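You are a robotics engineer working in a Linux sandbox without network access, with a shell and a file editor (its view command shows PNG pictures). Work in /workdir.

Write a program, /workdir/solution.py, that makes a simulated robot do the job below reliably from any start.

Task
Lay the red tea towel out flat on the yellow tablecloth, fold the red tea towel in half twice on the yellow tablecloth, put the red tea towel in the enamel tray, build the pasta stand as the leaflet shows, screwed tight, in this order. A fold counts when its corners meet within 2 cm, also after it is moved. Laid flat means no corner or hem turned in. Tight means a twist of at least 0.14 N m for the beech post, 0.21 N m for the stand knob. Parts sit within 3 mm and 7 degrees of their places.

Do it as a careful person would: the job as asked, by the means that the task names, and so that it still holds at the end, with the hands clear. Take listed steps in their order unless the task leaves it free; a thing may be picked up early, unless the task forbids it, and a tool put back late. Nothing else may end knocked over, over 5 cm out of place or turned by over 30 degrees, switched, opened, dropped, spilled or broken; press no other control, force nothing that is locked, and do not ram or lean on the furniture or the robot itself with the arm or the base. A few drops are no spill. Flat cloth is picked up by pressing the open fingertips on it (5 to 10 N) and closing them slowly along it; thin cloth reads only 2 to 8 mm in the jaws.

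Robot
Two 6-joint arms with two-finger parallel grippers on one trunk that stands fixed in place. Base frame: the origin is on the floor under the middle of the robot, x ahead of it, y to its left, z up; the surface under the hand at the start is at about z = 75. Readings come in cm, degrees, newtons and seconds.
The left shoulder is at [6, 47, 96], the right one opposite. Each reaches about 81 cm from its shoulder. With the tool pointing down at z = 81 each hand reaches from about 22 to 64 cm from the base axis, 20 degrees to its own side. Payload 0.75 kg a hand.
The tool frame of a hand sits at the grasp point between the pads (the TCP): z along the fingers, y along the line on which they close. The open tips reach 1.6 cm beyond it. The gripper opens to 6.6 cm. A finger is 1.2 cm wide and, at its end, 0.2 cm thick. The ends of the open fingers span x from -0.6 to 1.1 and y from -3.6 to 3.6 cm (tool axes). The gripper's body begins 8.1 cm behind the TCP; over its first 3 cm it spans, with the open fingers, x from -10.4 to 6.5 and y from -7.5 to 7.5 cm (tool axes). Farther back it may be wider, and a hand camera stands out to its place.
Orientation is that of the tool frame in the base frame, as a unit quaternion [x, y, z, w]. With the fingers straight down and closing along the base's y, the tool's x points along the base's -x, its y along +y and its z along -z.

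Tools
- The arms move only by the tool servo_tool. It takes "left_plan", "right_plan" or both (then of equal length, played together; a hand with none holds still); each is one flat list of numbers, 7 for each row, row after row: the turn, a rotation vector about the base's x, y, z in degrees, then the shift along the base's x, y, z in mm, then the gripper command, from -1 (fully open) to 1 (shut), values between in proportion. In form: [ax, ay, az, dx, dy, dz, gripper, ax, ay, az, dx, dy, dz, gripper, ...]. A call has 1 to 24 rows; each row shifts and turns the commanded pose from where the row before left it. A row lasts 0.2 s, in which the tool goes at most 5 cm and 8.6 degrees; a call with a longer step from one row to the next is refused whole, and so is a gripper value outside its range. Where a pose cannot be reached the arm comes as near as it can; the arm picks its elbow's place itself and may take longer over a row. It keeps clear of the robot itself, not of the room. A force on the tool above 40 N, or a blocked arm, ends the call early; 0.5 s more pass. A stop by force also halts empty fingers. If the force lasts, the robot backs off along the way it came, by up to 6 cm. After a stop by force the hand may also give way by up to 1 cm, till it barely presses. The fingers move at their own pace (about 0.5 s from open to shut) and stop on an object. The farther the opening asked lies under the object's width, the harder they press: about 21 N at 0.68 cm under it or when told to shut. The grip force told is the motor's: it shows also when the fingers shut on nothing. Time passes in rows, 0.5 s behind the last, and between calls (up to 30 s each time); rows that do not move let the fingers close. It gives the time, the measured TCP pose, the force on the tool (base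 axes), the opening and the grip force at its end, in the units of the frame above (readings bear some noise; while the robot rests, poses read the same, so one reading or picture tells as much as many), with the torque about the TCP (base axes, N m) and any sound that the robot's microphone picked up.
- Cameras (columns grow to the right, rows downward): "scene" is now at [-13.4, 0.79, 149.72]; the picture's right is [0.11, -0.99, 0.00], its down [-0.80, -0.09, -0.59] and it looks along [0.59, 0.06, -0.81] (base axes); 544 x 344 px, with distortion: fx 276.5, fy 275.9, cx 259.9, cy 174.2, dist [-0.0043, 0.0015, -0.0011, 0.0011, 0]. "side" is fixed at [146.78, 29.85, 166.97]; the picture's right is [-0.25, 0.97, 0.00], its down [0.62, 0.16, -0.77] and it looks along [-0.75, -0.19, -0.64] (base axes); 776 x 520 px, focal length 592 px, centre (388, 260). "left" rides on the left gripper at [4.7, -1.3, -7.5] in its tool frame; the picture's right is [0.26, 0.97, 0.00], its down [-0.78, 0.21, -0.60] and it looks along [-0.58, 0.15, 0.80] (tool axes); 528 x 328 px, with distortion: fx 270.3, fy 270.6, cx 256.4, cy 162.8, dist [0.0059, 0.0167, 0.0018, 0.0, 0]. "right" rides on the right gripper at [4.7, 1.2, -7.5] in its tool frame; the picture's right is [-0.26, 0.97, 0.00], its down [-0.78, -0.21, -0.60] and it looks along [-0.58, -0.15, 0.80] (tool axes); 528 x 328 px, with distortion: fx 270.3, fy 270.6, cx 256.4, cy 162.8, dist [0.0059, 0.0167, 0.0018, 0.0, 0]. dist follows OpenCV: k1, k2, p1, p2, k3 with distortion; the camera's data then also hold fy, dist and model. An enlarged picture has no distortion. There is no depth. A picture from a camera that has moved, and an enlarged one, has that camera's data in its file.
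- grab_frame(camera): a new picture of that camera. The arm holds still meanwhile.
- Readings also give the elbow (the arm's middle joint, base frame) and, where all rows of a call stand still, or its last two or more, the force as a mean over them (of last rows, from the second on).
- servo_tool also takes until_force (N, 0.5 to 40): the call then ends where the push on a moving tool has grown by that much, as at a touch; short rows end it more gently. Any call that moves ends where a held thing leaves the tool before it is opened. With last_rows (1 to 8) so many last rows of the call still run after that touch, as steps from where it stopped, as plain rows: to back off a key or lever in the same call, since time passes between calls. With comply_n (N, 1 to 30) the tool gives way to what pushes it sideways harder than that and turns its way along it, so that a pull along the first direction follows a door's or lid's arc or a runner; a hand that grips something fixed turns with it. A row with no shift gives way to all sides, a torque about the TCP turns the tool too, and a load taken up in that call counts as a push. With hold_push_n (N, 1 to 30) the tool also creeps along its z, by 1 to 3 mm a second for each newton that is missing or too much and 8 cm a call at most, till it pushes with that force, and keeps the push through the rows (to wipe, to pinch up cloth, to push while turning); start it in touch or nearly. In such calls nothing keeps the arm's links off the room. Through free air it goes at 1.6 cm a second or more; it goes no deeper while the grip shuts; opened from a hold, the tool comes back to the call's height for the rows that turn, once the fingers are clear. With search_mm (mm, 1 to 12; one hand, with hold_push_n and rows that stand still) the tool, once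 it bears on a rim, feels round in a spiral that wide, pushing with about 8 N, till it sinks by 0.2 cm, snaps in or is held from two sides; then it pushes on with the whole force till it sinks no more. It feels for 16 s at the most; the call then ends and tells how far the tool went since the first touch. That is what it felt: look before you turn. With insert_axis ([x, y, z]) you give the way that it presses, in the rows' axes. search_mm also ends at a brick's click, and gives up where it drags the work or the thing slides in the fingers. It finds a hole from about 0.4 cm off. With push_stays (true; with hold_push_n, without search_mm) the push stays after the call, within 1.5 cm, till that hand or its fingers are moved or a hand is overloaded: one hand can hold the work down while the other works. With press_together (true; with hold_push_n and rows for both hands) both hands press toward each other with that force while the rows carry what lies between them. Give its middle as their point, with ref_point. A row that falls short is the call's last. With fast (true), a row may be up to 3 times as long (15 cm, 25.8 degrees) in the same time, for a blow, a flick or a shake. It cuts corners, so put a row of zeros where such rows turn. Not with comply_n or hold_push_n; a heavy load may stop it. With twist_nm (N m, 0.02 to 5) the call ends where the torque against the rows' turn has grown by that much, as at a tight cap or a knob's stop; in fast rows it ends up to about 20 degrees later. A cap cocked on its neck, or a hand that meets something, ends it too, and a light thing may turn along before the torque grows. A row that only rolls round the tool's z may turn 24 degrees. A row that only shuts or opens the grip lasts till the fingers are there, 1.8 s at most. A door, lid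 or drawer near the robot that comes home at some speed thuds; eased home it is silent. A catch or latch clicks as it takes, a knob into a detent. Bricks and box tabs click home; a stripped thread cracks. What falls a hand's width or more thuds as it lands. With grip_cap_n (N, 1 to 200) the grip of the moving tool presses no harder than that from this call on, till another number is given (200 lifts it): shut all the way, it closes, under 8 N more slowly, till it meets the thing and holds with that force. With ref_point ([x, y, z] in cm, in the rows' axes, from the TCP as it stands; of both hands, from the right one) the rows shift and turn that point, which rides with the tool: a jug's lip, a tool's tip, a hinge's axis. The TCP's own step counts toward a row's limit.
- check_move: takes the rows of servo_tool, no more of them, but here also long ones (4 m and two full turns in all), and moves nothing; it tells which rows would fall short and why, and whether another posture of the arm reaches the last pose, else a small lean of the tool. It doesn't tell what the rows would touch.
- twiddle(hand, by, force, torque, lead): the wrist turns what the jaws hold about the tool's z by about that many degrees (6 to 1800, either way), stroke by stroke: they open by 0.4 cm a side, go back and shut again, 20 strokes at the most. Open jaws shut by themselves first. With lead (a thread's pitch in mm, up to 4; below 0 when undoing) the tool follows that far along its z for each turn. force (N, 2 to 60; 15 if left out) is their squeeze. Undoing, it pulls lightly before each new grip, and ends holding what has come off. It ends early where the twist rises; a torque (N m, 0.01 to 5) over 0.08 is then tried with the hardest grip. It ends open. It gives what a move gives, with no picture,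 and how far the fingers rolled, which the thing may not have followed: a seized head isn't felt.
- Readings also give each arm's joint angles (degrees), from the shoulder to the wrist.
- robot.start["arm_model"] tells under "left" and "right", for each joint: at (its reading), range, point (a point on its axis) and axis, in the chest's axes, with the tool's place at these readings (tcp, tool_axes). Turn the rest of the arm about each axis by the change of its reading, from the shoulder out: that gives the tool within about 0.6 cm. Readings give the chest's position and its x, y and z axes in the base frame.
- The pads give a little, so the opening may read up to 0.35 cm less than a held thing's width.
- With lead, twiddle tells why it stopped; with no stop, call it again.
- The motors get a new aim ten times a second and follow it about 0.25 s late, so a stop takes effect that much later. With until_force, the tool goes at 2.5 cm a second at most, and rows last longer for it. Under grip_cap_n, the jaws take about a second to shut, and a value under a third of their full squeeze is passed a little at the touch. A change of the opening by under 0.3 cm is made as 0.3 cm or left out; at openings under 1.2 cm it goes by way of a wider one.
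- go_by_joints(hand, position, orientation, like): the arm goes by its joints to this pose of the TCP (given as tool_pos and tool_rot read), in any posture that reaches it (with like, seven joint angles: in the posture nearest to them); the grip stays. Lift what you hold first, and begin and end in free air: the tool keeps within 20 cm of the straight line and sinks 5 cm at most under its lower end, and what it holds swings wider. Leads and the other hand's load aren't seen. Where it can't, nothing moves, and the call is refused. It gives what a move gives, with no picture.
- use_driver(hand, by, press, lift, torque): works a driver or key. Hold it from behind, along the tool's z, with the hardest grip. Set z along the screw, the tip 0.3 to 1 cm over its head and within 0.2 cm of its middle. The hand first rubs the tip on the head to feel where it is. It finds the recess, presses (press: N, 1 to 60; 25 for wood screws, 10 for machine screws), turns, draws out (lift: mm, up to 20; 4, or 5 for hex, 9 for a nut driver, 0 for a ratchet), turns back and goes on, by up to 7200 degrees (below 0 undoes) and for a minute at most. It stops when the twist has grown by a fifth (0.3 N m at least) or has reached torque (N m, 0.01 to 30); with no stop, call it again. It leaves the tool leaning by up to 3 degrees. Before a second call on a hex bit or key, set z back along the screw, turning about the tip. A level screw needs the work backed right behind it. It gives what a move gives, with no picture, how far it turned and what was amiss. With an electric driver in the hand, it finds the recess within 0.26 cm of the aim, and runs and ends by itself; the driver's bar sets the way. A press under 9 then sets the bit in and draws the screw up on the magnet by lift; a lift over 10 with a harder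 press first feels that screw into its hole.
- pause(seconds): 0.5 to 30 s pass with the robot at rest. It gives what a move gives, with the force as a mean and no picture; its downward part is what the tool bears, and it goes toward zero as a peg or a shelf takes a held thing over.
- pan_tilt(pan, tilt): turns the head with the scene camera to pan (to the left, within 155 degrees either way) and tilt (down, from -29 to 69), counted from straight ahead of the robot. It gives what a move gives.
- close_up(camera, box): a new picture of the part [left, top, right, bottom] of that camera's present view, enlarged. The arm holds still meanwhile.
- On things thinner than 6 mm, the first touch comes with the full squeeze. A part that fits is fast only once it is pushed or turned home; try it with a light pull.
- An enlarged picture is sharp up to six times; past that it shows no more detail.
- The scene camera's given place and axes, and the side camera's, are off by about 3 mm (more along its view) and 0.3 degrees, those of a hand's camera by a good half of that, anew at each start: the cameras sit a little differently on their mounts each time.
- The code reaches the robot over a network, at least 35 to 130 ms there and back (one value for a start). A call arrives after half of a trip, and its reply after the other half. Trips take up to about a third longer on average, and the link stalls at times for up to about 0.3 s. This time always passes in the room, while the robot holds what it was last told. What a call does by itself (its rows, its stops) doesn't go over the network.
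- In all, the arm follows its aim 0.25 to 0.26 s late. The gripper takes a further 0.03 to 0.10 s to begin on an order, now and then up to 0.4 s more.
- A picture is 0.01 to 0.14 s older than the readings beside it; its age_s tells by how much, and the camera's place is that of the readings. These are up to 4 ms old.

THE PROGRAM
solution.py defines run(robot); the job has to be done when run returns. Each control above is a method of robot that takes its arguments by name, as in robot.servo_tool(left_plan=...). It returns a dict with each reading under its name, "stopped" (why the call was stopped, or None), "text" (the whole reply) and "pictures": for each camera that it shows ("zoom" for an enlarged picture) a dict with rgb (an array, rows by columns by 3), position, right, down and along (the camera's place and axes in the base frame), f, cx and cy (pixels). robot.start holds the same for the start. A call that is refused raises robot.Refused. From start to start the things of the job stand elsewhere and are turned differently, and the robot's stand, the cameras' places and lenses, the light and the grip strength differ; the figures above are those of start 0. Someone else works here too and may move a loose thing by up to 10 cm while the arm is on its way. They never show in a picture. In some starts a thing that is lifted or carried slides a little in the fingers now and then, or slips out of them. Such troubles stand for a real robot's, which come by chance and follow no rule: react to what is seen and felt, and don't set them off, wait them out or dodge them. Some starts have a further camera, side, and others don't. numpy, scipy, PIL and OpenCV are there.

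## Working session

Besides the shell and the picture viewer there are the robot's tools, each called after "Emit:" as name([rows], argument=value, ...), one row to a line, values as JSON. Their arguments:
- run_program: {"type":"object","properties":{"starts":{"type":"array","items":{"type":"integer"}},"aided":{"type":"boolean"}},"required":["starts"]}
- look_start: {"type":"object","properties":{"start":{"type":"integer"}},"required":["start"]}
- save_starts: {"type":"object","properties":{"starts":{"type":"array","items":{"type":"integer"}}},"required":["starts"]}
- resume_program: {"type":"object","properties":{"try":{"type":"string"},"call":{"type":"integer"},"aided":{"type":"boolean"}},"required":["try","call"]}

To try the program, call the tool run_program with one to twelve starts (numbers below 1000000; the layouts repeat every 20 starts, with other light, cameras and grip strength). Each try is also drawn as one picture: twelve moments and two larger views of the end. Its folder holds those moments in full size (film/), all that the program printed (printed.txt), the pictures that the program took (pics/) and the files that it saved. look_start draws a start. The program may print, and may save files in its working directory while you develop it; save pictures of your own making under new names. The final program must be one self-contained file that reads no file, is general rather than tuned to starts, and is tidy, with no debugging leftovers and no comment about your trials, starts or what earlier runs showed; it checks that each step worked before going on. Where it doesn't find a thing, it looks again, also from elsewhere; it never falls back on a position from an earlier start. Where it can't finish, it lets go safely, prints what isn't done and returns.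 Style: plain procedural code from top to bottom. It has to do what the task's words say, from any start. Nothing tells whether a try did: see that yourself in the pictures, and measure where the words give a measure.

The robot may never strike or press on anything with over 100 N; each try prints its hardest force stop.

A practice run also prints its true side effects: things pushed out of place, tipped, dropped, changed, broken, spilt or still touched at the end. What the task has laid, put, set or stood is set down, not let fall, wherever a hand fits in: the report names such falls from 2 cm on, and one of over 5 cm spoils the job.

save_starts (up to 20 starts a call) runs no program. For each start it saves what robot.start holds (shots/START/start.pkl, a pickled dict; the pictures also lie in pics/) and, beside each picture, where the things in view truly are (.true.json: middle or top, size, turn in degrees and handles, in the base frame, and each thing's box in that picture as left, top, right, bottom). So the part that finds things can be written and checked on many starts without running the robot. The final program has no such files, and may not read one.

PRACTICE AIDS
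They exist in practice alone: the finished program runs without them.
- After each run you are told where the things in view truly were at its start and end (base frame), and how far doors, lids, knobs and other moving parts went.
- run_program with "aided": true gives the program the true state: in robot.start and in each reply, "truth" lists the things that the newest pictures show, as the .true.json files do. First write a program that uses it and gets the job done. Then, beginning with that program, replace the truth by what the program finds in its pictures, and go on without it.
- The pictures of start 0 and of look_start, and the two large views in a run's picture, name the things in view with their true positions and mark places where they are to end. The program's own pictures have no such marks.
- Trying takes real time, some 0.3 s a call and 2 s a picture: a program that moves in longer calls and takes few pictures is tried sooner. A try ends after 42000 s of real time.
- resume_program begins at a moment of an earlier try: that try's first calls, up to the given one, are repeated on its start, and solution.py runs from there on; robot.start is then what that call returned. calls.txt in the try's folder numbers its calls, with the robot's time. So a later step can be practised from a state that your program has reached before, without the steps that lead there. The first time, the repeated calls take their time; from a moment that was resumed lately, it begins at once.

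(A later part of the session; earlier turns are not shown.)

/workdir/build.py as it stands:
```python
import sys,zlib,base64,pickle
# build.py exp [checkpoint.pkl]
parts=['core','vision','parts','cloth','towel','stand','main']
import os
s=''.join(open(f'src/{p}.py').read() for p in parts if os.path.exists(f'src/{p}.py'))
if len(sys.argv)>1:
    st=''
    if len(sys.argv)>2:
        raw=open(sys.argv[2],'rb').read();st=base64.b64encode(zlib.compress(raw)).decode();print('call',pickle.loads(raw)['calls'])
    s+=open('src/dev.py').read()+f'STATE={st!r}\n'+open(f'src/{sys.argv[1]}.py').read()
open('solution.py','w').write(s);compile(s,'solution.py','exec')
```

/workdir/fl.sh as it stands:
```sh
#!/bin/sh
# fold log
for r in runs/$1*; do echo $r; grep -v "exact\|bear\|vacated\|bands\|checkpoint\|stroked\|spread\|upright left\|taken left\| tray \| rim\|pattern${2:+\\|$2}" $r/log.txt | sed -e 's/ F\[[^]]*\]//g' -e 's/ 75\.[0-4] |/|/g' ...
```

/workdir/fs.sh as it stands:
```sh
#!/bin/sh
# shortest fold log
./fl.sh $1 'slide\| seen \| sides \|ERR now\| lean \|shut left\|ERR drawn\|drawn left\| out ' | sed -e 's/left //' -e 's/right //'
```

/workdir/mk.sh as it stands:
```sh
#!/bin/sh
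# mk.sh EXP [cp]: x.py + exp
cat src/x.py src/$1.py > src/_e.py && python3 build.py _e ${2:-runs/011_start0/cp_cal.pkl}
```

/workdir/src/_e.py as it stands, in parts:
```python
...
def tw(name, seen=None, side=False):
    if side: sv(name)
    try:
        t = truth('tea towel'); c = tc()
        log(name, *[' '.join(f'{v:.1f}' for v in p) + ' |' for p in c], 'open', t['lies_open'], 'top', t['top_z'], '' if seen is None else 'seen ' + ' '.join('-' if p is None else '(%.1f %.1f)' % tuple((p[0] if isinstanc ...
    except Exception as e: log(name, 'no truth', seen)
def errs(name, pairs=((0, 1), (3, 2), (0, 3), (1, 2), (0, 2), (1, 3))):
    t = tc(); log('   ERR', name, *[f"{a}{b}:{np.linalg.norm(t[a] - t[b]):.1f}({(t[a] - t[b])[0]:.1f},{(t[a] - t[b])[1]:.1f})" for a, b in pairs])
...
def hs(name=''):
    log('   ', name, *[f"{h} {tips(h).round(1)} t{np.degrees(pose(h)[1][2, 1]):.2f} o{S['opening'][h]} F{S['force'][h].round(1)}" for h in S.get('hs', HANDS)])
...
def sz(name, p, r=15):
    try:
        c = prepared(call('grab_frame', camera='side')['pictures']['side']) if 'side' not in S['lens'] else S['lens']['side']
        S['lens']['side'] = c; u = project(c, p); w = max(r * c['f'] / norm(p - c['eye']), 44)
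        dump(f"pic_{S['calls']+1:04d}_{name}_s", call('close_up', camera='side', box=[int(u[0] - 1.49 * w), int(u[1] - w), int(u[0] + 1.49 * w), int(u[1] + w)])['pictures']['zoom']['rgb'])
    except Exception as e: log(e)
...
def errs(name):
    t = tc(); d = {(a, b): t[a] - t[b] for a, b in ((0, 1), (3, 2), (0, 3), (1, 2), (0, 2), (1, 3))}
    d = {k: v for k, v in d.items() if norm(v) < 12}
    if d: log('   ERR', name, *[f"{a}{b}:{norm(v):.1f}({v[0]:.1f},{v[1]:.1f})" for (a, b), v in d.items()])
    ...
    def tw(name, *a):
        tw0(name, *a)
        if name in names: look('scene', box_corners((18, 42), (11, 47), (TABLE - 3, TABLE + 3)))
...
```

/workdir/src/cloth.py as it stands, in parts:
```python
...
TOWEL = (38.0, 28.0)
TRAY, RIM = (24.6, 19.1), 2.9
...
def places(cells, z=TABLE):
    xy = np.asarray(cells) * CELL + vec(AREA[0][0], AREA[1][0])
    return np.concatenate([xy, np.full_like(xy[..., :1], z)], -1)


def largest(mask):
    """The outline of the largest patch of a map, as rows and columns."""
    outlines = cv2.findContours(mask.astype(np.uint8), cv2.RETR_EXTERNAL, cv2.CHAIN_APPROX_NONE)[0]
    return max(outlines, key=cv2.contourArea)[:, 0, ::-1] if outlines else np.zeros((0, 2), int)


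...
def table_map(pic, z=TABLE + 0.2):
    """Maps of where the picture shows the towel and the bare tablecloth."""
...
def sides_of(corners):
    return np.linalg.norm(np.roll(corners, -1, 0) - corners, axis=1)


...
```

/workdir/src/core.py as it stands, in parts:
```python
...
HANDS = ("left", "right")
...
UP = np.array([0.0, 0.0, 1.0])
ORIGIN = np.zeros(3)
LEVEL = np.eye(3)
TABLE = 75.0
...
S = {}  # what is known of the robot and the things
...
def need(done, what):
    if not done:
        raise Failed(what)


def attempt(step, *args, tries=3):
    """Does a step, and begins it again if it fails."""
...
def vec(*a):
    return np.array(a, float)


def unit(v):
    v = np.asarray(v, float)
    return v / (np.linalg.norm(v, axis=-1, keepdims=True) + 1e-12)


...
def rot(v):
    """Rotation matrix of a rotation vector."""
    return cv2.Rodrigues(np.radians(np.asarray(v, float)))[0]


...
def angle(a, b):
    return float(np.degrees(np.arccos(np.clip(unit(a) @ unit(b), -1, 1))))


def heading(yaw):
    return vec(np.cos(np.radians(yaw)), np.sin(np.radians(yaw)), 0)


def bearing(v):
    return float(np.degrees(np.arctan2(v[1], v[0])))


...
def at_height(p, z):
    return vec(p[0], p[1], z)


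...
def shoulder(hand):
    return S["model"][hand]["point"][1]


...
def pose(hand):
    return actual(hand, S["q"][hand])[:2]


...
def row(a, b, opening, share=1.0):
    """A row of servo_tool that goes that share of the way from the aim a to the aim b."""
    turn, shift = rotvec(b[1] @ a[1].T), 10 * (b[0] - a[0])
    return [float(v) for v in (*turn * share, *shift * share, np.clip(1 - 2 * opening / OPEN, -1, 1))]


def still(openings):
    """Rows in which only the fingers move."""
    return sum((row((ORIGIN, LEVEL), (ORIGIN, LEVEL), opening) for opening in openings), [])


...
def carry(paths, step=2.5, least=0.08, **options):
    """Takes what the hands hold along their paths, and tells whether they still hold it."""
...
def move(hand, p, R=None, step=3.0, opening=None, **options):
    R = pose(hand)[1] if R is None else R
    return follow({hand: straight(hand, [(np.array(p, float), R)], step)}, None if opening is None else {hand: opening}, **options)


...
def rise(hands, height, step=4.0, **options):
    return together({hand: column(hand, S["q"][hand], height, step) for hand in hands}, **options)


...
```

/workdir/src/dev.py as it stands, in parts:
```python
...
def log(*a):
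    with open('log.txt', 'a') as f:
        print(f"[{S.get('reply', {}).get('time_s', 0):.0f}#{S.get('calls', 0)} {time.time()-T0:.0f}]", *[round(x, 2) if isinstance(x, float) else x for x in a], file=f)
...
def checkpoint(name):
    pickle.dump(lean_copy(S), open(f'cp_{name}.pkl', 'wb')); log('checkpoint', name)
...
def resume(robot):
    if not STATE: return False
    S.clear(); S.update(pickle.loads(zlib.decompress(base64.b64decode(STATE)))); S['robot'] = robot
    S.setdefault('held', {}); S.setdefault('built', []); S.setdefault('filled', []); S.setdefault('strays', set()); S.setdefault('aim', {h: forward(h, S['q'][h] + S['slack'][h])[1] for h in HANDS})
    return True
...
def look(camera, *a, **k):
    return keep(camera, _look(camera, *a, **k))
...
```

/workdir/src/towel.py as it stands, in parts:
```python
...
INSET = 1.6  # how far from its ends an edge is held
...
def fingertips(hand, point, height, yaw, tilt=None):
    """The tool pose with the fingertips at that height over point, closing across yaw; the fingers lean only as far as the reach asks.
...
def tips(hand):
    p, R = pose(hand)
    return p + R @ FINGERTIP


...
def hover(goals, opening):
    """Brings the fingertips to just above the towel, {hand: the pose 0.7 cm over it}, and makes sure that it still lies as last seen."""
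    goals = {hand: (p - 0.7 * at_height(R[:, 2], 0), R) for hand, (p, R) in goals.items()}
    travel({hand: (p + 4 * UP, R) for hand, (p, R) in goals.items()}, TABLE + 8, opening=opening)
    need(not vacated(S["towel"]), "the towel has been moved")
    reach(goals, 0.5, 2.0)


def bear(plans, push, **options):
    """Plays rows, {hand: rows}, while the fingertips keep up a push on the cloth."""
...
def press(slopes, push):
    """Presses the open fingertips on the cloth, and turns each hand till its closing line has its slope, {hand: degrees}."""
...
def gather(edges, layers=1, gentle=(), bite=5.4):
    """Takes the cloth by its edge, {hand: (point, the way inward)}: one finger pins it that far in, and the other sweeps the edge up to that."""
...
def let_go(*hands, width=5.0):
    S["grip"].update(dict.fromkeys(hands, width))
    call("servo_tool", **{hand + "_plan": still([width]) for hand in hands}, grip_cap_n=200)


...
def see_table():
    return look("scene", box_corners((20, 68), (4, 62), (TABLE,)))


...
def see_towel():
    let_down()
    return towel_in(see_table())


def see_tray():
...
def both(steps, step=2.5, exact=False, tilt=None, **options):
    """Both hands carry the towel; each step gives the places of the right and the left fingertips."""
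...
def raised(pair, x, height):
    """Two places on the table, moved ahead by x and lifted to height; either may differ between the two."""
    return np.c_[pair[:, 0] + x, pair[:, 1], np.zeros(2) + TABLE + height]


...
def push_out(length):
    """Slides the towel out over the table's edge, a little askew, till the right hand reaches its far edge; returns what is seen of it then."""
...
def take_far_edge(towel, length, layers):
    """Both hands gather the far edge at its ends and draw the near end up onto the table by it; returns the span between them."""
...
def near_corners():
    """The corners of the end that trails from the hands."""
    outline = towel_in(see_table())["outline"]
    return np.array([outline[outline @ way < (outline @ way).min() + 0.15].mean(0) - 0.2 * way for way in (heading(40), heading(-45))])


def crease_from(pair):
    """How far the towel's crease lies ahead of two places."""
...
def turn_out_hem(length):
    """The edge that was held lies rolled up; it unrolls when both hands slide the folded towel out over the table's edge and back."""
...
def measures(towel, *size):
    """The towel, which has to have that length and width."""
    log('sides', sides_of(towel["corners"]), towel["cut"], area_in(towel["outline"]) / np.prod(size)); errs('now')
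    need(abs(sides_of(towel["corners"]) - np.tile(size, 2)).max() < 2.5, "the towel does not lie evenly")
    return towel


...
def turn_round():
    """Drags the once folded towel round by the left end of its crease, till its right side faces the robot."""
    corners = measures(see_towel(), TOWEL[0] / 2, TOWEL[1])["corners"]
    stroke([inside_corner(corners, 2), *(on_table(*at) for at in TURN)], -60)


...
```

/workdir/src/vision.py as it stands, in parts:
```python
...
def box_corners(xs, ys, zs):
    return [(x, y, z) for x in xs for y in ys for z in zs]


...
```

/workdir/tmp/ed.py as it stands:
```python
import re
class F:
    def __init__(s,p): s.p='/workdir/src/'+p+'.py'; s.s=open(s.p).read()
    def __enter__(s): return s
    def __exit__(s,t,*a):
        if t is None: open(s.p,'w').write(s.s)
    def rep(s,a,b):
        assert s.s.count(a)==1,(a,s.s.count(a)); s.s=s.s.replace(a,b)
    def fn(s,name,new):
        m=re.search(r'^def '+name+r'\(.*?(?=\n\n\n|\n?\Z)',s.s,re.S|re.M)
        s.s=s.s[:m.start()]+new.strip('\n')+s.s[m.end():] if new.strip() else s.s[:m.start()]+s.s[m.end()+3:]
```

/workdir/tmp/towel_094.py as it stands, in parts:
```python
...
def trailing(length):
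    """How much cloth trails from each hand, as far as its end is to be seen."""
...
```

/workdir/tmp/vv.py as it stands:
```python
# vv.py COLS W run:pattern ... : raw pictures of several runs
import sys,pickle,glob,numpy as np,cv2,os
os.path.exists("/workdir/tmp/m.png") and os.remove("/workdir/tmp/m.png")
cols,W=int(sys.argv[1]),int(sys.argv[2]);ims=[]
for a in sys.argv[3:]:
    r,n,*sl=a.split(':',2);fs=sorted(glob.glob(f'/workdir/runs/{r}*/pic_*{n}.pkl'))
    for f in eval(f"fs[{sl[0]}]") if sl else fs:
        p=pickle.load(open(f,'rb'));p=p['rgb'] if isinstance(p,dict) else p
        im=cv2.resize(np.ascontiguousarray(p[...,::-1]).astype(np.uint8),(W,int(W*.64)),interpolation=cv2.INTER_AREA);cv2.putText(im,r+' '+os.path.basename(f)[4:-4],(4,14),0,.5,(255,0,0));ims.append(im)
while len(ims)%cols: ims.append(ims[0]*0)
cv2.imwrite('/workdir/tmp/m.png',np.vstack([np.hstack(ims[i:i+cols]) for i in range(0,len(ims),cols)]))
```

View /workdir/tmp/m.png

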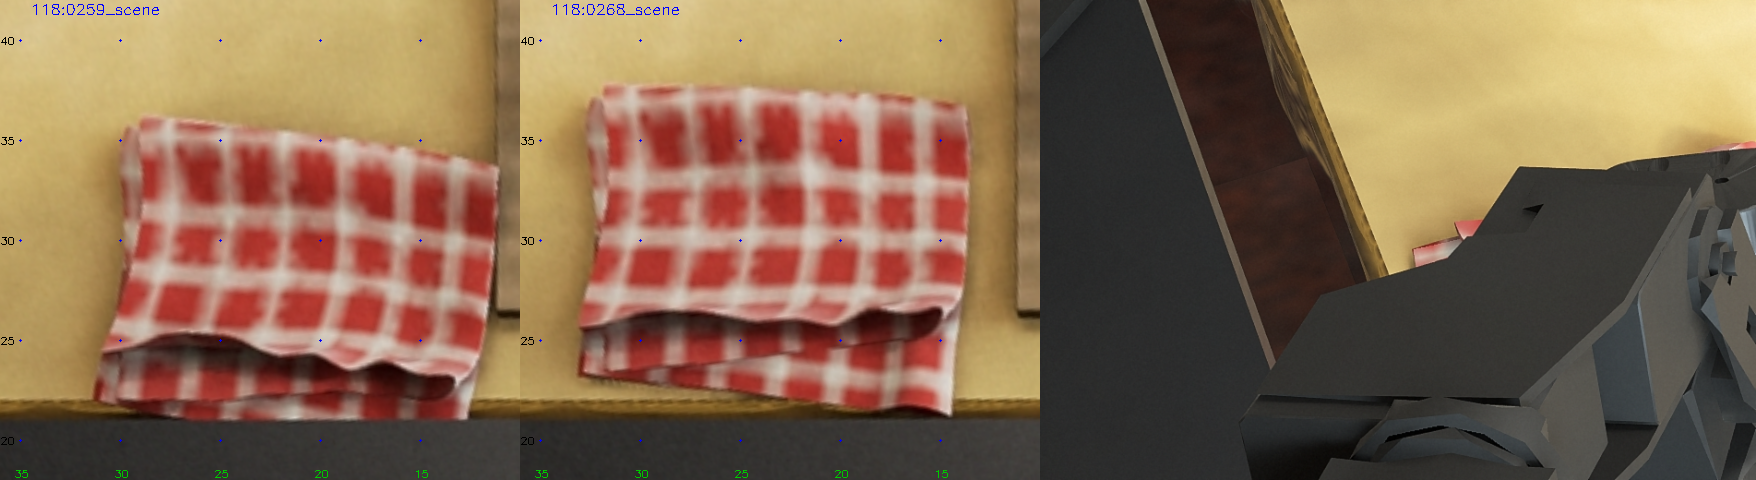

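```bash
cd /workdir; ./fl.sh 102 'slide\| sides ' | tail -22; ./fl.sh 103 'slide\| sides ' | tail -16; grep -A16 "^def lay_over" runs/103_start3/solution.py
```

```text
#206 out -7.7 [39.61 12.39 75. ] 0.69 56.64
#206 planned [40.78 12.61 42.41 27.72]
#212 shut left [38.2 28.3 75. ] o1.11 right [37.5 13.5 75.3] o0.72
#214 pinched left [37.9 28.4 75. ] o0.84 right [37.5 13.5 75.3] o0.69
#214 pinched 22.2 30.6 67.9|20.8 29.9 68.1|39.1 28.9 76.9|39.2 30.8| 
#214 lean 36.65
#217 seen 24.4 33.0| 24.7 32.4 75.9|42.9 30.2 87.4|42.8 31.9 85.4| seen (21.5 15.0) (49.0 15.2) (50.5 34.5) (23.7 32.1)
#217 drawn left [41.9 29.7 85.6] o0.6 right [41.6 14.7 85.3] o0.39
#217 drawn 24.4 33.0| 24.7 32.4 75.9|42.9 30.2 87.4|42.8 31.9 85.4| 
#217 ERR drawn 01:1.1(-0.3,0.7) 32:2.6(-0.1,1.7)
#217 near [21.31 14.67 23.7 32.1 ] span 15.11
#219 low left [28.4 30.6 76.2] o0.63 right [26.4 15.6 76.2] o0.36
#219 low 24.4 33.0| 24.7 32.4 76.0|29.5 31.1 78.0|29.6 32.9 76.1| 
#223 seen 24.4 33.0| 24.7 32.5 75.7|25.1 32.0 75.9|26.8 33.2 77.1| seen (21.3 14.3) (35.5 12.6) (37.9 31.1) (23.8 33.6)
#223 ERR released 01:0.9(-0.3,0.6) 32:2.4(1.7,1.2) 03:3.1(-2.4,-0.2) 12:0.6(-0.4,0.4) 02:1.5(-0.7,1.0) 13:2.6(-2.1,-0.8)
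#233 seen 27.7 32.2| 27.8 31.6 75.6|28.9 31.6 75.9|30.0 33.1 76.6| seen (25.5 13.2) (39.7 13.0) (41.5 30.4) (27.0 31.4)
#233 ERR F2 01:0.8(-0.1,0.6) 32:2.0(1.1,1.5) 03:2.9(-2.3,-0.9) 12:1.1(-1.1,0.0) 02:1.6(-1.2,0.6) 13:2.8(-2.2,-1.5)
#234 seen 27.7 32.2| 27.8 31.6 75.6|28.9 31.6 75.9|30.0 33.1 76.6| seen (25.4 13.2) (39.7 13.0) (41.5 30.3) (27.0 31.4)
#234 ERR now 01:0.8(-0.1,0.6) 32:2.0(1.1,1.5) 03:2.9(-2.3,-0.9) 12:1.1(-1.1,0.0) 02:1.6(-1.2,0.6) 13:2.8(-2.2,-1.5)
#250 in 37.1 50.5 75.5|36.7 51.5 75.9|36.8 52.5 76.1|35.1 54.0 77.2| 
#250 ERR in 01:1.1(0.4,-1.0) 32:2.5(-1.7,1.5) 03:4.4(2.0,-3.5) 12:1.0(-0.1,-1.0) 02:2.1(0.3,-2.0) 13:3.2(1.6,-2.5)
#252 [10.87 9.09 0. ]
#227 near [21.71 14.07 24.1 31.7 ] span 13.36
#229 low left [27.4 28.5 76.1] o0.21 right [25.8 15.1 76.2] o0.45
#229 low 24.9 32.5| 25.0 32.1 75.5|36.3 20.4 76.1|29.0 32.2 76.7| 
#230 open 24.9 32.5| 25.0 32.1 75.5|36.4 20.4 76.0|28.7 32.5 76.8| 
#233 seen 24.8 32.5| 25.0 32.1| 36.4 20.4 76.0|25.8 32.5 77.0| seen (21.7 13.3) (35.9 12.6) (37.8 31.0) (24.1 32.1)
#233 ERR released 01:0.4(-0.2,0.3) 03:2.1(-1.0,0.0) 13:1.9(-0.8,-0.3)
#243 seen 26.1 31.6| 26.3 31.2| 38.8 20.4| 28.1 32.4 76.3| seen (24.1 13.0) (38.7 13.1) (39.8 30.8) (25.4 30.6)
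#243 ERR F2 01:0.4(-0.2,0.3) 03:2.5(-2.0,-0.8) 13:2.3(-1.8,-1.1)
#244 seen 26.1 31.6| 26.3 31.2| 38.8 20.4| 28.1 32.4 76.3| seen (24.1 13.3) (38.7 13.1) (39.8 30.6) (25.4 30.6)
#244 ERR now 01:0.4(-0.2,0.3) 03:2.5(-2.0,-0.8) 13:2.3(-1.8,-1.1)
#250 pressed left [36.4 22.1 75.1] o6.6 right [ 26. -11.9 93.1] o3.15
#251 pinched left [33.6 22.3 75.4] o1.14 right [ 26.1 -11.9 93.1] o3.15
#251 ERR gathered 01:0.4(-0.1,0.3) 03:1.3(-1.2,-0.2) 13:1.2(-1.1,-0.5)
#259 in 36.7 50.1 75.5|36.9 52.0 76.0|46.8 63.8 76.8|36.0 53.5 76.1| 
#259 ERR in 01:2.0(-0.2,-1.9) 03:3.4(0.7,-3.3) 13:1.7(0.9,-1.4)
#261 [10.89 8.08 0. ]
def lay_over(towel, length, layers):
    """Lifts the far edge, draws the near end up onto the table by it, and lays it on that end."""
    span, bite = take_far_edge(towel, layers), BITE[layers]
    pair = level_pair(0, INSET + 1.6, span)
    both([raised(both_tips(), 0.5, 1.5), raised(both_tips(), 2, 5), raised(pair, length - 8, 10.5)], 1.2, True)
    near = near_corners()
    hs('drawn'); tw('drawn'); errs('drawn'); log('near', near[:, :2].ravel(), 'span', span); checkpoint('drawn%d' % layers)
    v = unit(near[1] - near[0])
    pair = near[1] - np.outer(2 * INSET + vec(span, 0), v)
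    u, top = unit(at_height(both_tips().mean(0), TABLE) - pair.mean(0)), length / 2 - bite - SLACK
    arc = [(length / 2 - back * top, up * top) for back, up, _ in map(heading, (95, 75, 50, 25))]
    both([raised(pair + along * u, 0, height) for along, height in (*arc, (4.8 - 0.5 * layers, 1.2))], 1.2, True)
    hs('low'); tw('low')
    let_go(*HANDS, width=2.2)
    tw('open')
    follow(lines({hand: [(pose(hand)[0] + by, pose(hand)[1]) for by in (2 * UP - 0.8 * u, 7 * UP - 2 * u)] for hand in HANDS}, 1.2), dict.fromkeys(HANDS, 3.2), rest=0)
```

```bash
cd /workdir && grep -v "bear\|vacated\|exact" runs/113_start3/log.txt | sed -e 's/ F\[[^]]*\]//g' | cut -c1-200 | tail -14; cat src/e43.py src/e42.py; grep -h "seen\|slid " runs/118_start3/log.txt runs/117_start3/log.txt | grep -o "^[^ ]*\|top [0-9.]*" | paste -s | cut -c1-900
```

```text
[291#175 37] seen 21.7 17.9 75.1 | 19.5 19.1 74.2 | 25.2 45.0 76.3 | 26.3 45.5 75.1 | open 0.55 top 76.8 seen (21.0 17.6) (37.7 14.4) (42.5 41.6) (26.0 44.8)
[300#180 52]     stroked left [40.7 16.  75. ] t-0.13 o0.0 right [ 26.  -11.9  93.1] t-0.06 o3.78
[301#181 55]    ERR iron 01:2.9(2.8,-0.9,0.0) 32:1.7(1.4,0.5,-0.8)
[301#181 55] iron 26.0 14.7 75.1 | 23.2 15.6 75.1 | 25.3 42.4 75.9 | 26.7 42.9 75.1 | open 0.55 top 76.8 
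[305#183 58] seen 26.0 14.7 75.1 | 23.2 15.6 75.1 | 25.3 42.4 75.9 | 26.7 42.9 75.1 | open 0.55 top 76.8 seen (22.6 14.7) (42.0 13.4) (43.0 41.0) (25.3 42.7)
[312#188 70]     stroked left [45.6 38.2 75. ] t-0.24 o0.0 right [ 26.  -11.9  93.1] t-0.06 o3.78
[313#189 73]    ERR iron 01:2.9(2.6,-1.3,0.0) 32:1.5(1.5,0.2,-0.3)
[313#189 73] iron 26.5 16.8 75.1 | 23.9 18.1 75.1 | 29.8 44.4 75.4 | 31.3 44.5 75.1 | open 0.55 top 76.7 
[316#191 75] seen 26.5 16.8 75.1 | 23.9 18.1 75.1 | 29.8 44.4 75.4 | 31.3 44.5 75.1 | open 0.55 top 76.7 seen (23.3 17.1) (42.2 12.9) (47.0 40.1) (29.2 44.4)
H, LEAN, RAD = 3, 0, 14.5
def run(robot):
    resume(robot); span, length, layers = 22.33, 38, 1
    near = near_corners(); v = unit(near[1] - near[0])
    pair = near[1] - np.outer(2 * INSET + vec(span - 0.3, 0.1), v)
    u, top = unit(at_height(both_tips().mean(0), TABLE) - pair.mean(0)), length / 2 - BITE[layers] - SLACK
    arc = [(length / 2 - back * top, up * top) for back, up, _ in map(heading, (95, 75, 50))]
    both([raised(pair + along * u, 0, height) for along, height in arc], 1.2, rest=0)
    end = raised(pair + (19 - np.sqrt(RAD ** 2 - H ** 2)) * u, 0, H); yaw = bearing(v)
    goals = {}
    for k, hand in enumerate(('right', 'left')):
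        R = rot(-LEAN * v) @ tool(yaw, 26 * (k == 0)); goals[hand] = end[k] - R @ FINGERTIP, R
    reach(goals, 0.4, 1.2); hs('low'); tw('low'); look('scene', box_corners((20, 42), (12, 48), (TABLE, TABLE + 6)))
    let_go(*HANDS, width=5.5); tw('open'); look('scene', box_corners((20, 42), (12, 48), (TABLE, TABLE + 6)))
    see_towel(); errs('F1')
def run(robot):
    resume(robot)
    global tw
    tw0 = tw
    def tw(name, *a):
        tw0(name, *a)
        if name in ('low', 'unroll'): look('scene', box_corners((20, 36), (12, 48), (TABLE, TABLE + 3)))
    lay_over(22.33, 38, 1); see_towel(); errs('F1')
[445#259	top 77.4	[455#264	[455#264	top 76.9	[458#265	[458#265	top 77.4	[464#268	top 77.4	[293#171	top 78.9	[306#180	top 78.9	[320#189	top 78.9	[331#194	[331#194	top 77.0	[336#195	[336#195	top 76.9	[340#198	top 76.9	[340#199	top 76.9	[360#210	top 77.0	[360#211	top 77.0	[360#212	top 77.0	[377#221	top 76.6	[393#230	top 76.9	[407#239	top 76.5	[432#250	top 87.2	[439#256
```

```bash
cd /workdir && python3 - <<'E'
import sys; sys.path.append('tmp')
from ed import F
with F('towel') as f:
    f.fn('draw_into_tray', '''def lift_into_tray():
    """Takes the folded towel by the middle of its crease, lifts it over the tray's rim and lays it down trailing."""
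    corners = measures(see_towel(), TOWEL[1] / 2, TOWEL[0] / 2)["corners"]
    (middle, yaw), out = see_tray(), np.cross(unit(corners[2] - corners[1]), UP)
    gather({"left": (corners[1:3].mean(0) - 1.2 * out, -out)}, 4, bite=6.1)
    hs('pinched'); errs('gathered'); tw('gathered')
    start, ahead = at_height(tips("left"), TABLE), heading(yaw + 90)
    up = [(start - back * out, height, out) for back, height in ((0, 2), (2, 8), (4, 15))] + [(middle - 5.5 * ahead, 15, ahead)]
    down = [(middle + by * ahead, height, ahead) for by, height in ((-5.5, 11), (-4.5, 8.5), (-1, 5.5), (1.5, 3.5), (2.2, 2.2))]
    for path in (up, down):
        need(carry({"left": [fingertips("left", point, height, bearing(way) - 90) for point, height, way in path]}, 1.5, rest=2), "the towel slipped from the hand")
        hs('carried'); errs('carried'); tw('carried'); sz('c', tips('left') - 4 * UP, 11)
    let_go("left", width=3.5)
    move("left", pose("left")[0] + 1.5 * ahead + UP, rest=0)
    rise(["left"], TABLE + 10, rest=0)
    middle, yaw = see_tray()
    outline = places(largest(table_map(see_table(), TABLE + 1)["towel"]))
    tw('in'); errs('in'); sz('in', middle, 13); log(abs((outline - middle) @ rot(yaw * UP)).max(0))
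    need(len(outline) and (abs((outline - middle) @ rot(yaw * UP))[:, :2] < vec(*TRAY) / 2 + 1).all(), "the towel is not in the tray")
''')
    f.rep("attempt(draw_into_tray)", "attempt(lift_into_tray)")
E
cat > src/e48.py <<'E'
def jog(pin, inward, wide, by):
    yaw = bearing(inward) + (90 if angle(inward, heading(bearing(pin - shoulder('left')) - 60)) < 130 else -90)
    goal = fingertips('left', pin + (wide / 2 + 0.15) * inward, 0.7, yaw, 0)
    hover({'left': (goal[0] + 0.6 * UP, goal[1])}, wide)
    press({'left': 3 * np.sign(goal[1][:, 1] @ inward)}, 7); hs('pressed'); errs('pressed'); tw('pressed')
    openings = np.linspace(wide, wide - by, 4)
    bear({'left': sum((row((ORIGIN, LEVEL), (-(a - b) / 2 * inward, LEVEL), b) for a, b in zip(openings, openings[1:])), [])}, 7)
    S['grip']['left'] = openings[-1]
    hs('jogged'); errs('jogged'); tw('jogged'); look('scene', box_corners((18, 42), (11, 40), (TABLE, TABLE + 3)))
    rise(['left'], TABLE + 5, rest=0)
def run(robot):
    resume(robot)
    try:
        c = see_towel()['corners']; u, v = unit(c[2] - c[3]), unit(c[0] - c[3])
        jog(c[3] + 0.9 * u + 1.8 * v, u, 4.2, 1.8)
        t = see_towel(); errs('J'); log(sides_of(t['corners'])); checkpoint('fold2')
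        lift_into_tray()
    except Failed as e: log('FAILED', e)
E
./mk.sh e48 runs/118_start3/cp_fold2.pkl
```

```text
call 268
```

Emit:
resume_program(try="118_start3", call=268, aided=true)

```text
start 3: the program ran to its end; ended at 512 s after 33 calls; force stops 0; side effects: towel tray was pushed out of place; picture: runs/119_start3/film.png
truly, at the start (base frame, cm): red tea towel middle [46.3, 26.5, 75.9], its own corners [[29.9, 33.9, 75.1], [28.1, 20.8, 75.1], [63.4, 20.1, 75.1], [61.7, 34.9, 75.1]], 51% lying open; yellow tablecloth top [58.6, 16.1, 75.0], turned -90.0 degrees; towel tray top [41.3, 52.3, 75.4], turned -93.0 degrees; marble foot middle [50.1, 3.1, 77.6], turned -90.0 degrees; walnut hub middle [34.6, 5.1, 77.0], turned -90.0 degrees; brass washer middle [49.1, -12.9, 76.9], turned -90.0 degrees; drying rod middle [36.1, -2.4, 77.1], turned -90.0 degrees; drying rod middle [36.1, -6.2, 77.1], turned -90.0 degrees; drying rod middle [36.1, -10.0, 77.1], turned -90.0 degrees; drying rod middle [36.1, -13.8, 77.1], turned -90.0 degrees; drying rod middle [36.1, -17.6, 77.1], turned -90.0 degrees; drying rod middle [36.1, -21.4, 77.1], turned -90.0 degrees; drying rod middle [36.1, -25.2, 77.1], turned -90.0 degrees; drying rod middle [36.1, -29.0, 77.1], turned -90.0 degrees; beech post middle [55.6, -17.8, 77.7], turned 0.0 degrees; stand knob middle [49.1, -20.9, 77.4], turned -90.0 degrees
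truly, at the end (base frame, cm): red tea towel middle [45.6, 59.0, 76.5], its own corners [[35.6, 55.5, 75.8], [37.7, 53.0, 75.5], [37.3, 51.4, 75.6], [38.0, 51.9, 76.0]], 26% lying open; yellow tablecloth top [58.6, 16.1, 75.0], turned -90.0 degrees; towel tray top [46.1, 59.1, 75.4], turned -91.0 degrees; marble foot middle [50.1, 3.1, 77.6], turned -90.0 degrees; walnut hub middle [37.7, 4.6, 77.0], turned -91.0 degrees; brass washer middle [49.1, -12.9, 76.9], turned -90.0 degrees; drying rod middle [36.1, -2.5, 77.1], turned -90.0 degrees; drying rod middle [36.1, -6.3, 77.1], turned -90.0 degrees; drying rod middle [36.1, -10.1, 77.1], turned -90.0 degrees; drying rod middle [36.1, -13.9, 77.1], turned -90.0 degrees; drying rod middle [36.1, -17.7, 77.1], turned -90.0 degrees; drying rod middle [36.1, -21.5, 77.1], turned -90.0 degrees; drying rod middle [36.1, -25.3, 77.1], turned -90.0 degrees; drying rod middle [36.1, -29.1, 77.1], turned -90.0 degrees; beech post middle [55.6, -17.8, 77.7], turned 0.0 degrees; stand knob middle [49.1, -20.9, 77.4], turned -90.0 degrees
```

```bash
cd /workdir && ./fl.sh 119 'ERR now\| sides'| sed 's/ right \[ 2.*//'; ls runs/119_start3 | tr '\n' ' '; python3 tmp/vv.py 3 480 119:scene:2:4 119:_s 119:scene:-1:
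```

```text
runs/119_start3
#269 seen 24.1 33.5| 24.2 33.0 75.5|24.2 31.9 75.5|26.0 33.0 76.3| seen (21.3 14.7) (36.7 13.5) (37.5 32.5) (23.4 33.0)
#274 pressed left [26.3 31.3 75.3] o4.14
#274 ERR pressed 01:0.4(-0.1,0.4,0.0) 32:2.4(1.8,1.0,1.2) 03:2.4(-1.9,0.5,-1.3) 12:1.1(0.0,1.1,-0.1) 02:1.5(-0.1,1.5,-0.1) 13:2.2(-1.8,0.1,-1.3)
#274 pressed 24.0 33.5| 24.1 33.0| 24.1 31.9| 25.9 33.0 76.4| 
#275 jogged left [26.2 31.2 75.3] o2.97
#275 ERR jogged 01:0.4(0.0,0.4,0.0) 32:2.2(0.9,0.8,1.9) 03:2.3(-1.0,0.7,-2.0) 12:1.1(-0.1,1.1,-0.1) 02:1.5(-0.1,1.5,-0.1) 13:2.3(-1.0,0.3,-2.0)
#275 jogged 24.5 33.4| 24.5 33.0| 24.6 31.9| 25.5 32.6 77.1| 
#279 seen 24.3 33.4| 24.2 33.0 75.6|24.2 32.0 75.6|25.0 32.6 76.4| seen (21.2 14.6) (36.7 13.6) (37.0 32.5) (23.7 32.4)
#279 ERR J 01:0.6(0.1,0.4,-0.5) 32:1.3(0.8,0.6,0.8) 03:1.6(-0.7,0.7,-1.3) 12:0.9(0.0,0.9,0.0) 02:1.4(0.1,1.3,-0.5) 13:1.2(-0.8,0.3,-0.8)
#279 [15.56 18.89 13.35 18.03]
#280 seen 24.3 33.4| 24.2 33.0 75.6|24.2 32.0 75.6|25.0 32.6 76.4| seen (21.3 14.6) (36.7 13.6) (37.0 32.5) (23.6 32.4)
#287 pressed left [32.7 23.2 75. ] o6.54
#288 pinched left [29.7 23. 75.1] o0.78
#288 ERR gathered 01:0.7(0.2,0.4,-0.5) 32:2.2(2.0,0.5,0.8) 03:2.5(-1.9,0.9,-1.3) 12:1.0(-0.1,1.0,0.0) 02:1.5(0.1,1.4,-0.5) 13:2.3(-2.1,0.5,-0.8)
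#288 gathered 24.0 33.8| 23.8 33.4 75.6|23.9 32.4 75.6|25.9 32.9 76.4| 
#290 carried left [44.9 52.8 89.8] o0.54
#290 ERR carried 01:3.2(1.1,2.1,-2.1) 32:6.0(-1.9,-2.2,5.3) 03:9.3(1.8,4.1,-8.1) 12:1.4(-1.2,-0.2,-0.7) 02:3.4(-0.1,1.9,-2.8) 13:6.4(0.7,2.0,-6.0)
#290 carried 38.0 53.0 79.1|36.9 50.9 81.2|38.1 51.0 81.9|36.2 48.9 87.2| 
#293 carried left [45.1 60.8 77.1] o0.54
#293 ERR carried 01:1.8(0.2,1.8,-0.2) 32:4.6(-2.4,3.9,-0.2) 03:3.4(2.0,-2.7,-0.3) 12:0.9(-0.6,-0.6,-0.3) 02:1.4(-0.4,1.2,-0.5) 13:4.8(1.8,-4.5,-0.1)
#293 carried 38.0 53.6 75.5|37.8 51.9 75.7|38.4 52.5 76.0|36.0 56.4 75.8| 
#300 in 38.1 53.2 75.5|37.7 51.6 75.6|38.4 52.1 76.0|36.0 55.8 75.8| 
#300 ERR in 01:1.7(0.4,1.6,-0.1) 32:4.3(-2.4,3.6,-0.2) 03:3.3(2.1,-2.5,-0.3) 12:0.9(-0.7,-0.5,-0.4) 02:1.2(-0.3,1.1,-0.5) 13:4.4(1.7,-4.1,-0.2)
#301 [11.48 9.11 0. ]
calls.txt cp_fold2.pkl film film.png log.txt moves.pkl pic_0269_scene.pkl pic_0271_scene.pkl pic_0276_scene.pkl pic_0279_scene.pkl pic_0280_scene.pkl pic_0281_scene.pkl pic_0284_scene.pkl pic_0292_c_s.pkl pic_0294_c_s.pkl pic_0299_scene.pkl pic_0300_scene.pkl pic_0301_in_s.pkl pics printed.txt solution.py 
```

View /workdir/tmp/m.png

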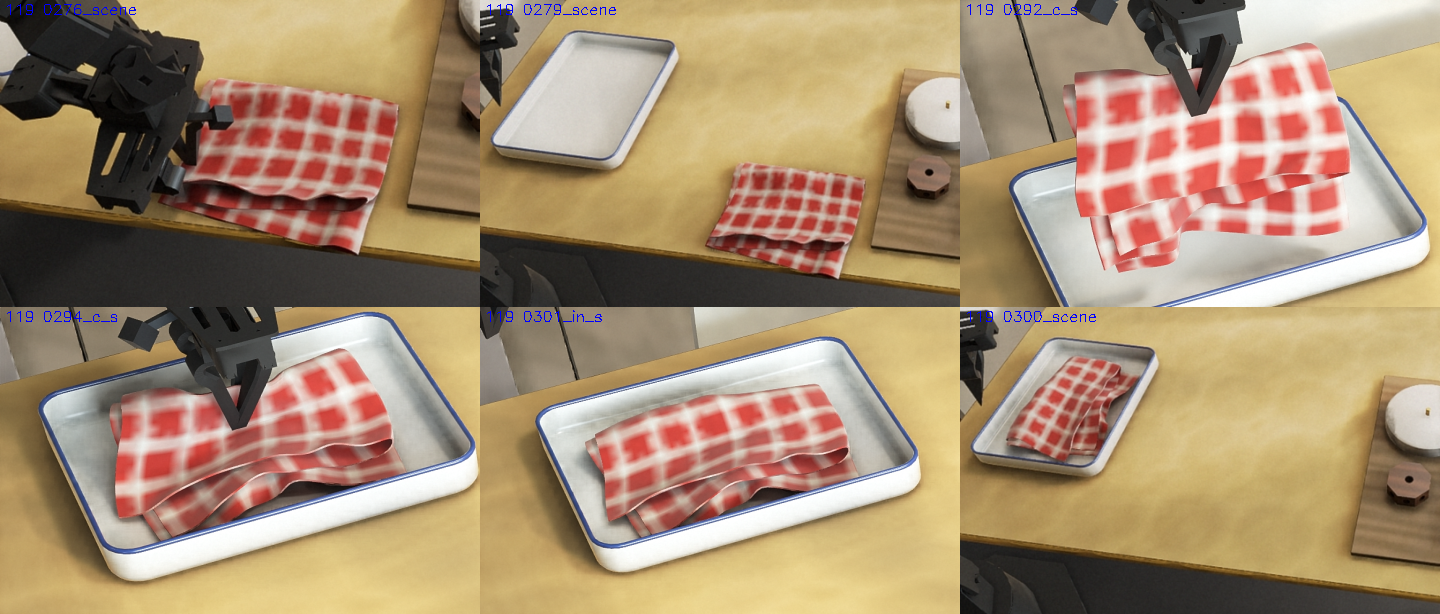

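```bash
cd /workdir; python3 - <<'E'
import sys; sys.path.append('tmp')
from ed import F
with F('towel') as f:
    f.rep('''SHORTER = {1: 0.4, 2: 0.6}  # than half its length the folded towel looks, by the layers that are folded\n''', '')
    f.fn('lay_over', '''def swing_over(span, length, short, tilt):
    """Carries the edge that the hands hold over the end that trails from them, and stops short of that; returns the places on it that the hands head for."""
    near = near_corners()
    hs('drawn'); tw('drawn'); errs('drawn'); log('near', near[:, :2].ravel(), 'span', span)
    v = unit(near[1] - near[0])
    pair, u = near[1] - np.outer(2 * INSET + 0.3 + vec(span, 0), v), np.cross(v, UP)
    arc = [(short + back * (length / 2 - short), 1.6 + up * (length / 2 - 8)) for back, up in ((0.75, 0.95), (0.4, 0.7), (0.15, 0.4), (0, 0))]
    both([raised(pair + along * u, 0, height) for along, height in arc], 1.2, True, tilt)
    hs('low'); tw('low')
    return pair, u, v
''')
    f.fn('fold', '''def even_up(corner, inward, beside):
    """One finger pins the longest layers at a corner, while the other draws the shorter ones on top of them up to it."""
    p, R = fingertips("left", corner + 3.1 * inward + 1.8 * beside, corner[2] - TABLE + 1.3, closing_along(inward, corner, "left"), 0)
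    hover({"left": (p, R)}, 4.2)
    press({"left": 3 * np.sign(R[:, 1] @ inward)}, 7)
    hs('jog')
    S["grip"]["left"] = 2.9
    bear({"left": still([3.5, 2.9])}, 7)
    rise(["left"], TABLE + 8, rest=0)
    errs('jogged')


def fold_once():
    """Lays the towel's far half over its near one, and draws it on till the crease is at half the length."""
    length, width = TOWEL
    measures(see_towel(), length, width)
    pair, u, v = swing_over(take_far_edge(push_out(length), length, 1), length, 7.5, -20)
    alongs = 7.5 - np.clip(2 * (crease_from(pair) - length / 2 + 0.55), 0, 5)
    both([raised(pair + np.outer(alongs, u) + np.outer((0.3, -0.3), v), 0, 1.6)], 1.0, True, 0)
    hs('low'); tw('low')
    let_go(*HANDS, width=3.2)
    turn_out_hem(length / 2)


def fold_again():
    """Folds the doubled towel in half; the outer layer has the longer way round the crease."""
    length, width = TOWEL[1], TOWEL[0] / 2
    measures(see_towel(), length, width)
    swing_over(take_far_edge(push_out(length), length, 2), length, 3.6, 0)
    let_go(*HANDS, width=3.2)
    turn_out_hem(length / 2)
    corners = see_towel()["corners"]
    errs('unjogged')
    even_up(corners[3], unit(corners[2] - corners[3]), unit(corners[0] - corners[3]))
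''')
    f.rep('''def gather(edges''', '''def closing_along(way, point, hand):
    """The yaw at which a hand's jaws close along a way at that point."""
    return bearing(way) + (90 if angle(way, heading(bearing(point - shoulder(hand)) - 60)) < 130 else -90)


def gather(edges''')
    f.rep('''        yaw = bearing(inward) + (90 if angle(inward, heading(bearing(point - shoulder(max(edges))) - 60)) < 130 else -90)
        goals[hand] = fingertips(hand, point + (bite - gap) / 2 * inward, 0.7, yaw)''', '''        goals[hand] = fingertips(hand, point + (bite - gap) / 2 * inward, 0.7, closing_along(inward, point, max(edges)))''')
    f.rep("attempt(fold, *TOWEL, 1)", "attempt(fold_once)")
    f.rep("attempt(fold, TOWEL[1], TOWEL[0] / 2, 2)", "attempt(fold_again)")
E
cat > src/e34.py <<'E'
LIMIT = 1200
def run(robot):
    resume(robot); S["board"] += np.random.uniform(-0.05, 0.05)
    try:
        fold_once(); c = see_towel()['corners']; errs('F1'); log('SIDES', sides_of(c)); checkpoint('fold1')
        turn_round(); c = see_towel()['corners']; errs('TURNED'); checkpoint('turned')
        fold_again(); c = see_towel()['corners']; errs('F2'); log('SIDES', sides_of(c)); checkpoint('fold2')
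    except Failed as e: log('FAILED', e)
E
./mk.sh e34 runs/076_start3/cp_flat.pkl
```

```text
call 127
```

Emit:
resume_program(try="076_start3", call=127, aided=true)

```text
start 3: the program crashed; ended at 428 s after 114 calls; force stops 0; side effects: towel tray was pushed out of place; pasta towel is still touched; picture: runs/120_start3/film.png
truly, at the start (base frame, cm): red tea towel middle [46.3, 26.5, 75.9], its own corners [[29.9, 33.9, 75.1], [28.1, 20.8, 75.1], [63.4, 20.1, 75.1], [61.7, 34.9, 75.1]], 51% lying open; yellow tablecloth top [58.6, 16.1, 75.0], turned -90.0 degrees; towel tray top [41.3, 52.3, 75.4], turned -93.0 degrees; marble foot middle [50.1, 3.1, 77.6], turned -90.0 degrees; walnut hub middle [34.6, 5.1, 77.0], turned -90.0 degrees; brass washer middle [49.1, -12.9, 76.9], turned -90.0 degrees; drying rod middle [36.1, -2.4, 77.1], turned -90.0 degrees; drying rod middle [36.1, -6.2, 77.1], turned -90.0 degrees; drying rod middle [36.1, -10.0, 77.1], turned -90.0 degrees; drying rod middle [36.1, -13.8, 77.1], turned -90.0 degrees; drying rod middle [36.1, -17.6, 77.1], turned -90.0 degrees; drying rod middle [36.1, -21.4, 77.1], turned -90.0 degrees; drying rod middle [36.1, -25.2, 77.1], turned -90.0 degrees; drying rod middle [36.1, -29.0, 77.1], turned -90.0 degrees; beech post middle [55.6, -17.8, 77.7], turned 0.0 degrees; stand knob middle [49.1, -20.9, 77.4], turned -90.0 degrees
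truly, at the end (base frame, cm): red tea towel middle [30.2, 22.9, 75.5], its own corners [[25.1, 32.3, 77.1], [25.1, 32.6, 75.1], [27.6, 33.5, 75.6], [21.1, 30.0, 75.7]], 29% lying open; yellow tablecloth top [58.6, 16.1, 75.0], turned -90.0 degrees; towel tray top [46.1, 59.1, 75.4], turned -91.0 degrees; marble foot middle [50.1, 3.1, 77.6], turned -90.0 degrees; walnut hub middle [34.6, 5.1, 77.0], turned -90.0 degrees; brass washer middle [49.1, -12.9, 76.9], turned -90.0 degrees; drying rod middle [36.1, -2.5, 77.1], turned -90.0 degrees; drying rod middle [36.1, -6.3, 77.1], turned -90.0 degrees; drying rod middle [36.1, -10.1, 77.1], turned -90.0 degrees; drying rod middle [36.1, -13.9, 77.1], turned -90.0 degrees; drying rod middle [36.1, -17.7, 77.1], turned -90.0 degrees; drying rod middle [36.1, -21.5, 77.1], turned -90.0 degrees; drying rod middle [36.1, -25.3, 77.1], turned -90.0 degrees; drying rod middle [36.1, -29.1, 77.1], turned -90.0 degrees; beech post middle [55.6, -17.8, 77.7], turned 0.0 degrees; stand knob middle [49.1, -20.9, 77.4], turned -90.0 degrees
Traceback (most recent call last):
  File "solution.py", line 2545, in run
    fold_again(); c = see_towel()['corners']; errs('F2'); log('SIDES', sides_of(c)); checkpoint('fold2')
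    ~~~~~~~~~~^^
  File "solution.py", line 1724, in fold_again
    even_up(corners[3], unit(corners[2] - corners[3]), unit(corners[0] - corners[3]))
    ~~~~~~~^^^^^^^^^^^^^^^^^^^^^^^^^^^^^^^^^^^^^^^^^^^^^^^^^^^^^^^^^^^^^^^^^^^^^^^^^^
  File "solution.py", line 1695, in even_up
    press({"left": 3 * np.sign(R[:, 1] @ inward)}, 7)
    ~~~~~^^^^^^^^^^^^^^^^^^^^^^^^^^^^^^^^^^^^^^^^^^^^
  File "solution.py", line 1232, in press
    bear({hand: row((ORIGIN, LEVEL), (ORIGIN, turn), S["grip"][hand]) + still([S["grip"][hand]] * (2 if k else 4))
    ~~~~^^^^^^^^^^^^^^^^^^^^^^^^^^^^^^^^^^^^^^^^^^^^^^^^^^^^^^^^^^^^^^^^^^^^^^^^^^^^^^^^^^^^^^^^^^^^^^^^^^^^^^^^^^
  File "solution.py", line 1218, in bear
    stopped = call("servo_tool", **{hand + "_plan": rows for hand, rows in plans.items()}, hold_push_n=push, insert_axis=[0, 0, -1], **options)["stopped"]
              ~~~~^^^^^^^^^^^^^^^^^^^^^^^^^^^^^^^^^^^^^^^^^^^^^^^^^^^^^^^^^^^^^^^^^^^^^^^^^^^^^^^^^^^^^^^^^^^^^^^^^^^^^^^^^^^^^^^^^^^^^^^^^^^^^
  File "solution.py", line 2433, in call
    r = track(note(getattr(S["robot"], name)(**args)), args)
                   ~~~~~~~~~~~~~~~~~~~~~~~~~^^^^^^^^
Refused: row 1 steps farther than a row can; nothing moved
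```

```bash
cd /workdir && ./fs.sh 120; grep checkpoint runs/120*/log.txt | tr '\n' ' '
```

```text
runs/120_start3
#147 planned [39.96 13.24 42.34 35.38]
#151 pressed [40.5 35.5 74.9] o6.09 [38.2 13.3 75.2] o6.03
#152 pinched [38.4 35.8 74.9] o0.24 [36.8 13.7 75.3] o0.3
#152 pinched 22.2 14.8 57.1|37.7 12.7| 40.5 38.8| 22.5 41.9 58.9| 
#157 drawn 23.3 13.8| 45.7 13.1 85.7|46.5 39.6 87.0|23.7 42.0| 
#157 near [22.51 13.87 23.1 41.26] span 22.27
#159 low [30.5 37.6 76.7] o0.24 [30. 15.2 76.4] o0.27
#159 low 23.3 13.8| 31.0 14.1 76.6|32.6 40.5 77.3|23.7 42.0| 
#160 crease 2:18.8 4:19.0 6:19.4 9:19.5 11:19.5 13:19.2 15:19.0 17:19.1 19:19.0 21:19.1 23:19.0 [19.32 19.1 ]
#161 low [29.1 37.4 76.5] o0.24 [28.4 15.6 76.4] o0.27
#161 low 22.8 13.9| 29.3 14.4 76.4|30.8 40.5 76.7|23.7 42.0| 
#164 ERR released 01:9.3(-9.3,-0.3,-0.4) 32:7.5(-7.5,0.6,-0.6)
#168 ERR pressed 01:9.4(-9.4,-0.4,-0.3) 32:7.5(-7.5,0.6,-0.6)
#169 slid [24.1 37. 75.1] o0.0 [24.5 16.1 75.4] o0.0
#169 slid 21.6 13.7 64.0|19.4 14.3 63.9|18.0 41.9 65.3|21.4 41.5 63.0| 
#170 slid [35.6 37.3 75. ] o0.0 [34.7 16. 75.4] o0.0
#170 slid 20.6 14.4 74.0|20.2 15.2 74.3|22.7 43.0 75.7|21.0 42.5 74.1| 
#173 ERR F1 01:1.0(0.4,-0.9,-0.3) 32:2.2(-1.6,-0.4,-1.5)
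#173 SIDES [16.92 27.21 17.91 28.61]
#185 ERR TURNED 01:1.0(-0.6,-0.6,-0.5) 32:2.3(-1.6,1.6,-0.5)
#213 planned [40.23 12.81 41.69 26.3 ]
#217 pressed [39.4 26.7 74.9] o6.36 [38.4 13.1 75.2] o6.33
#218 pinched [36.6 26.9 75. ] o0.45 [36. 13.7 75.3] o0.39
#218 pinched 22.1 31.1 68.1|20.4 31.6 69.8|37.8 28.8 77.1|39.1 28.1 75.6| 
#223 drawn 26.0 34.1| 28.6 35.0 75.6|40.7 29.6 85.5|42.0 28.9 84.2| 
#223 near [22.71 16.87 25.14 33.3 ] span 13.48
#225 low [28.3 29.3 76.6] o0.36 [26.2 15.9 76.6] o0.39
#225 low 26.0 34.1| 28.6 35.0 75.6|29.4 31.1 78.6|30.5 30.1 77.4| 
#228 ERR released 01:2.8(-2.6,-0.8,-0.5) 32:4.9(4.3,1.5,1.8) 03:2.6(-0.2,0.7,-2.5) 12:7.3(6.7,3.0,-0.2) 02:4.7(4.1,2.2,-0.7) 13:3.5(2.4,1.5,-2.0)
#232 ERR pressed 01:2.8(-2.6,-0.8,-0.5) 32:4.9(4.3,1.5,1.9) 03:2.7(-0.2,0.7,-2.6) 12:7.3(6.7,3.0,-0.2) 02:4.7(4.1,2.2,-0.7) 13:3.5(2.4,1.5,-2.1)
#233 slid [23.5 29.4 75.3] o0.0 [24.2 16.3 75.5] o0.0
#233 slid 22.1 32.1 68.2|20.7 33.2 70.7|21.1 29.6 65.0|19.1 32.1 69.2| 
#234 slid [34. 29.6 75.3] o0.0 [33.2 15.7 75.5] o0.0
#234 slid 25.3 33.0| 27.8 34.0| 21.3 30.4 75.7|25.4 32.8 77.1| 
#237 ERR unjogged 01:2.7(-2.5,-0.9,-0.5) 32:4.9(4.0,2.3,1.5) 03:2.1(0.0,0.3,-2.1) 12:7.4(6.5,3.5,-0.1) 02:4.8(4.0,2.6,-0.6) 13:3.2(2.5,1.2,-1.6)
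Refused: row 1 steps farther than a row can; nothing moved
[274#156 71] checkpoint drawn1 [289#164 99] checkpoint released [308#173 130] checkpoint fold1 [329#185 164] checkpoint turned [392#222 269] checkpoint drawn2 [403#228 293] checkpoint released 
```

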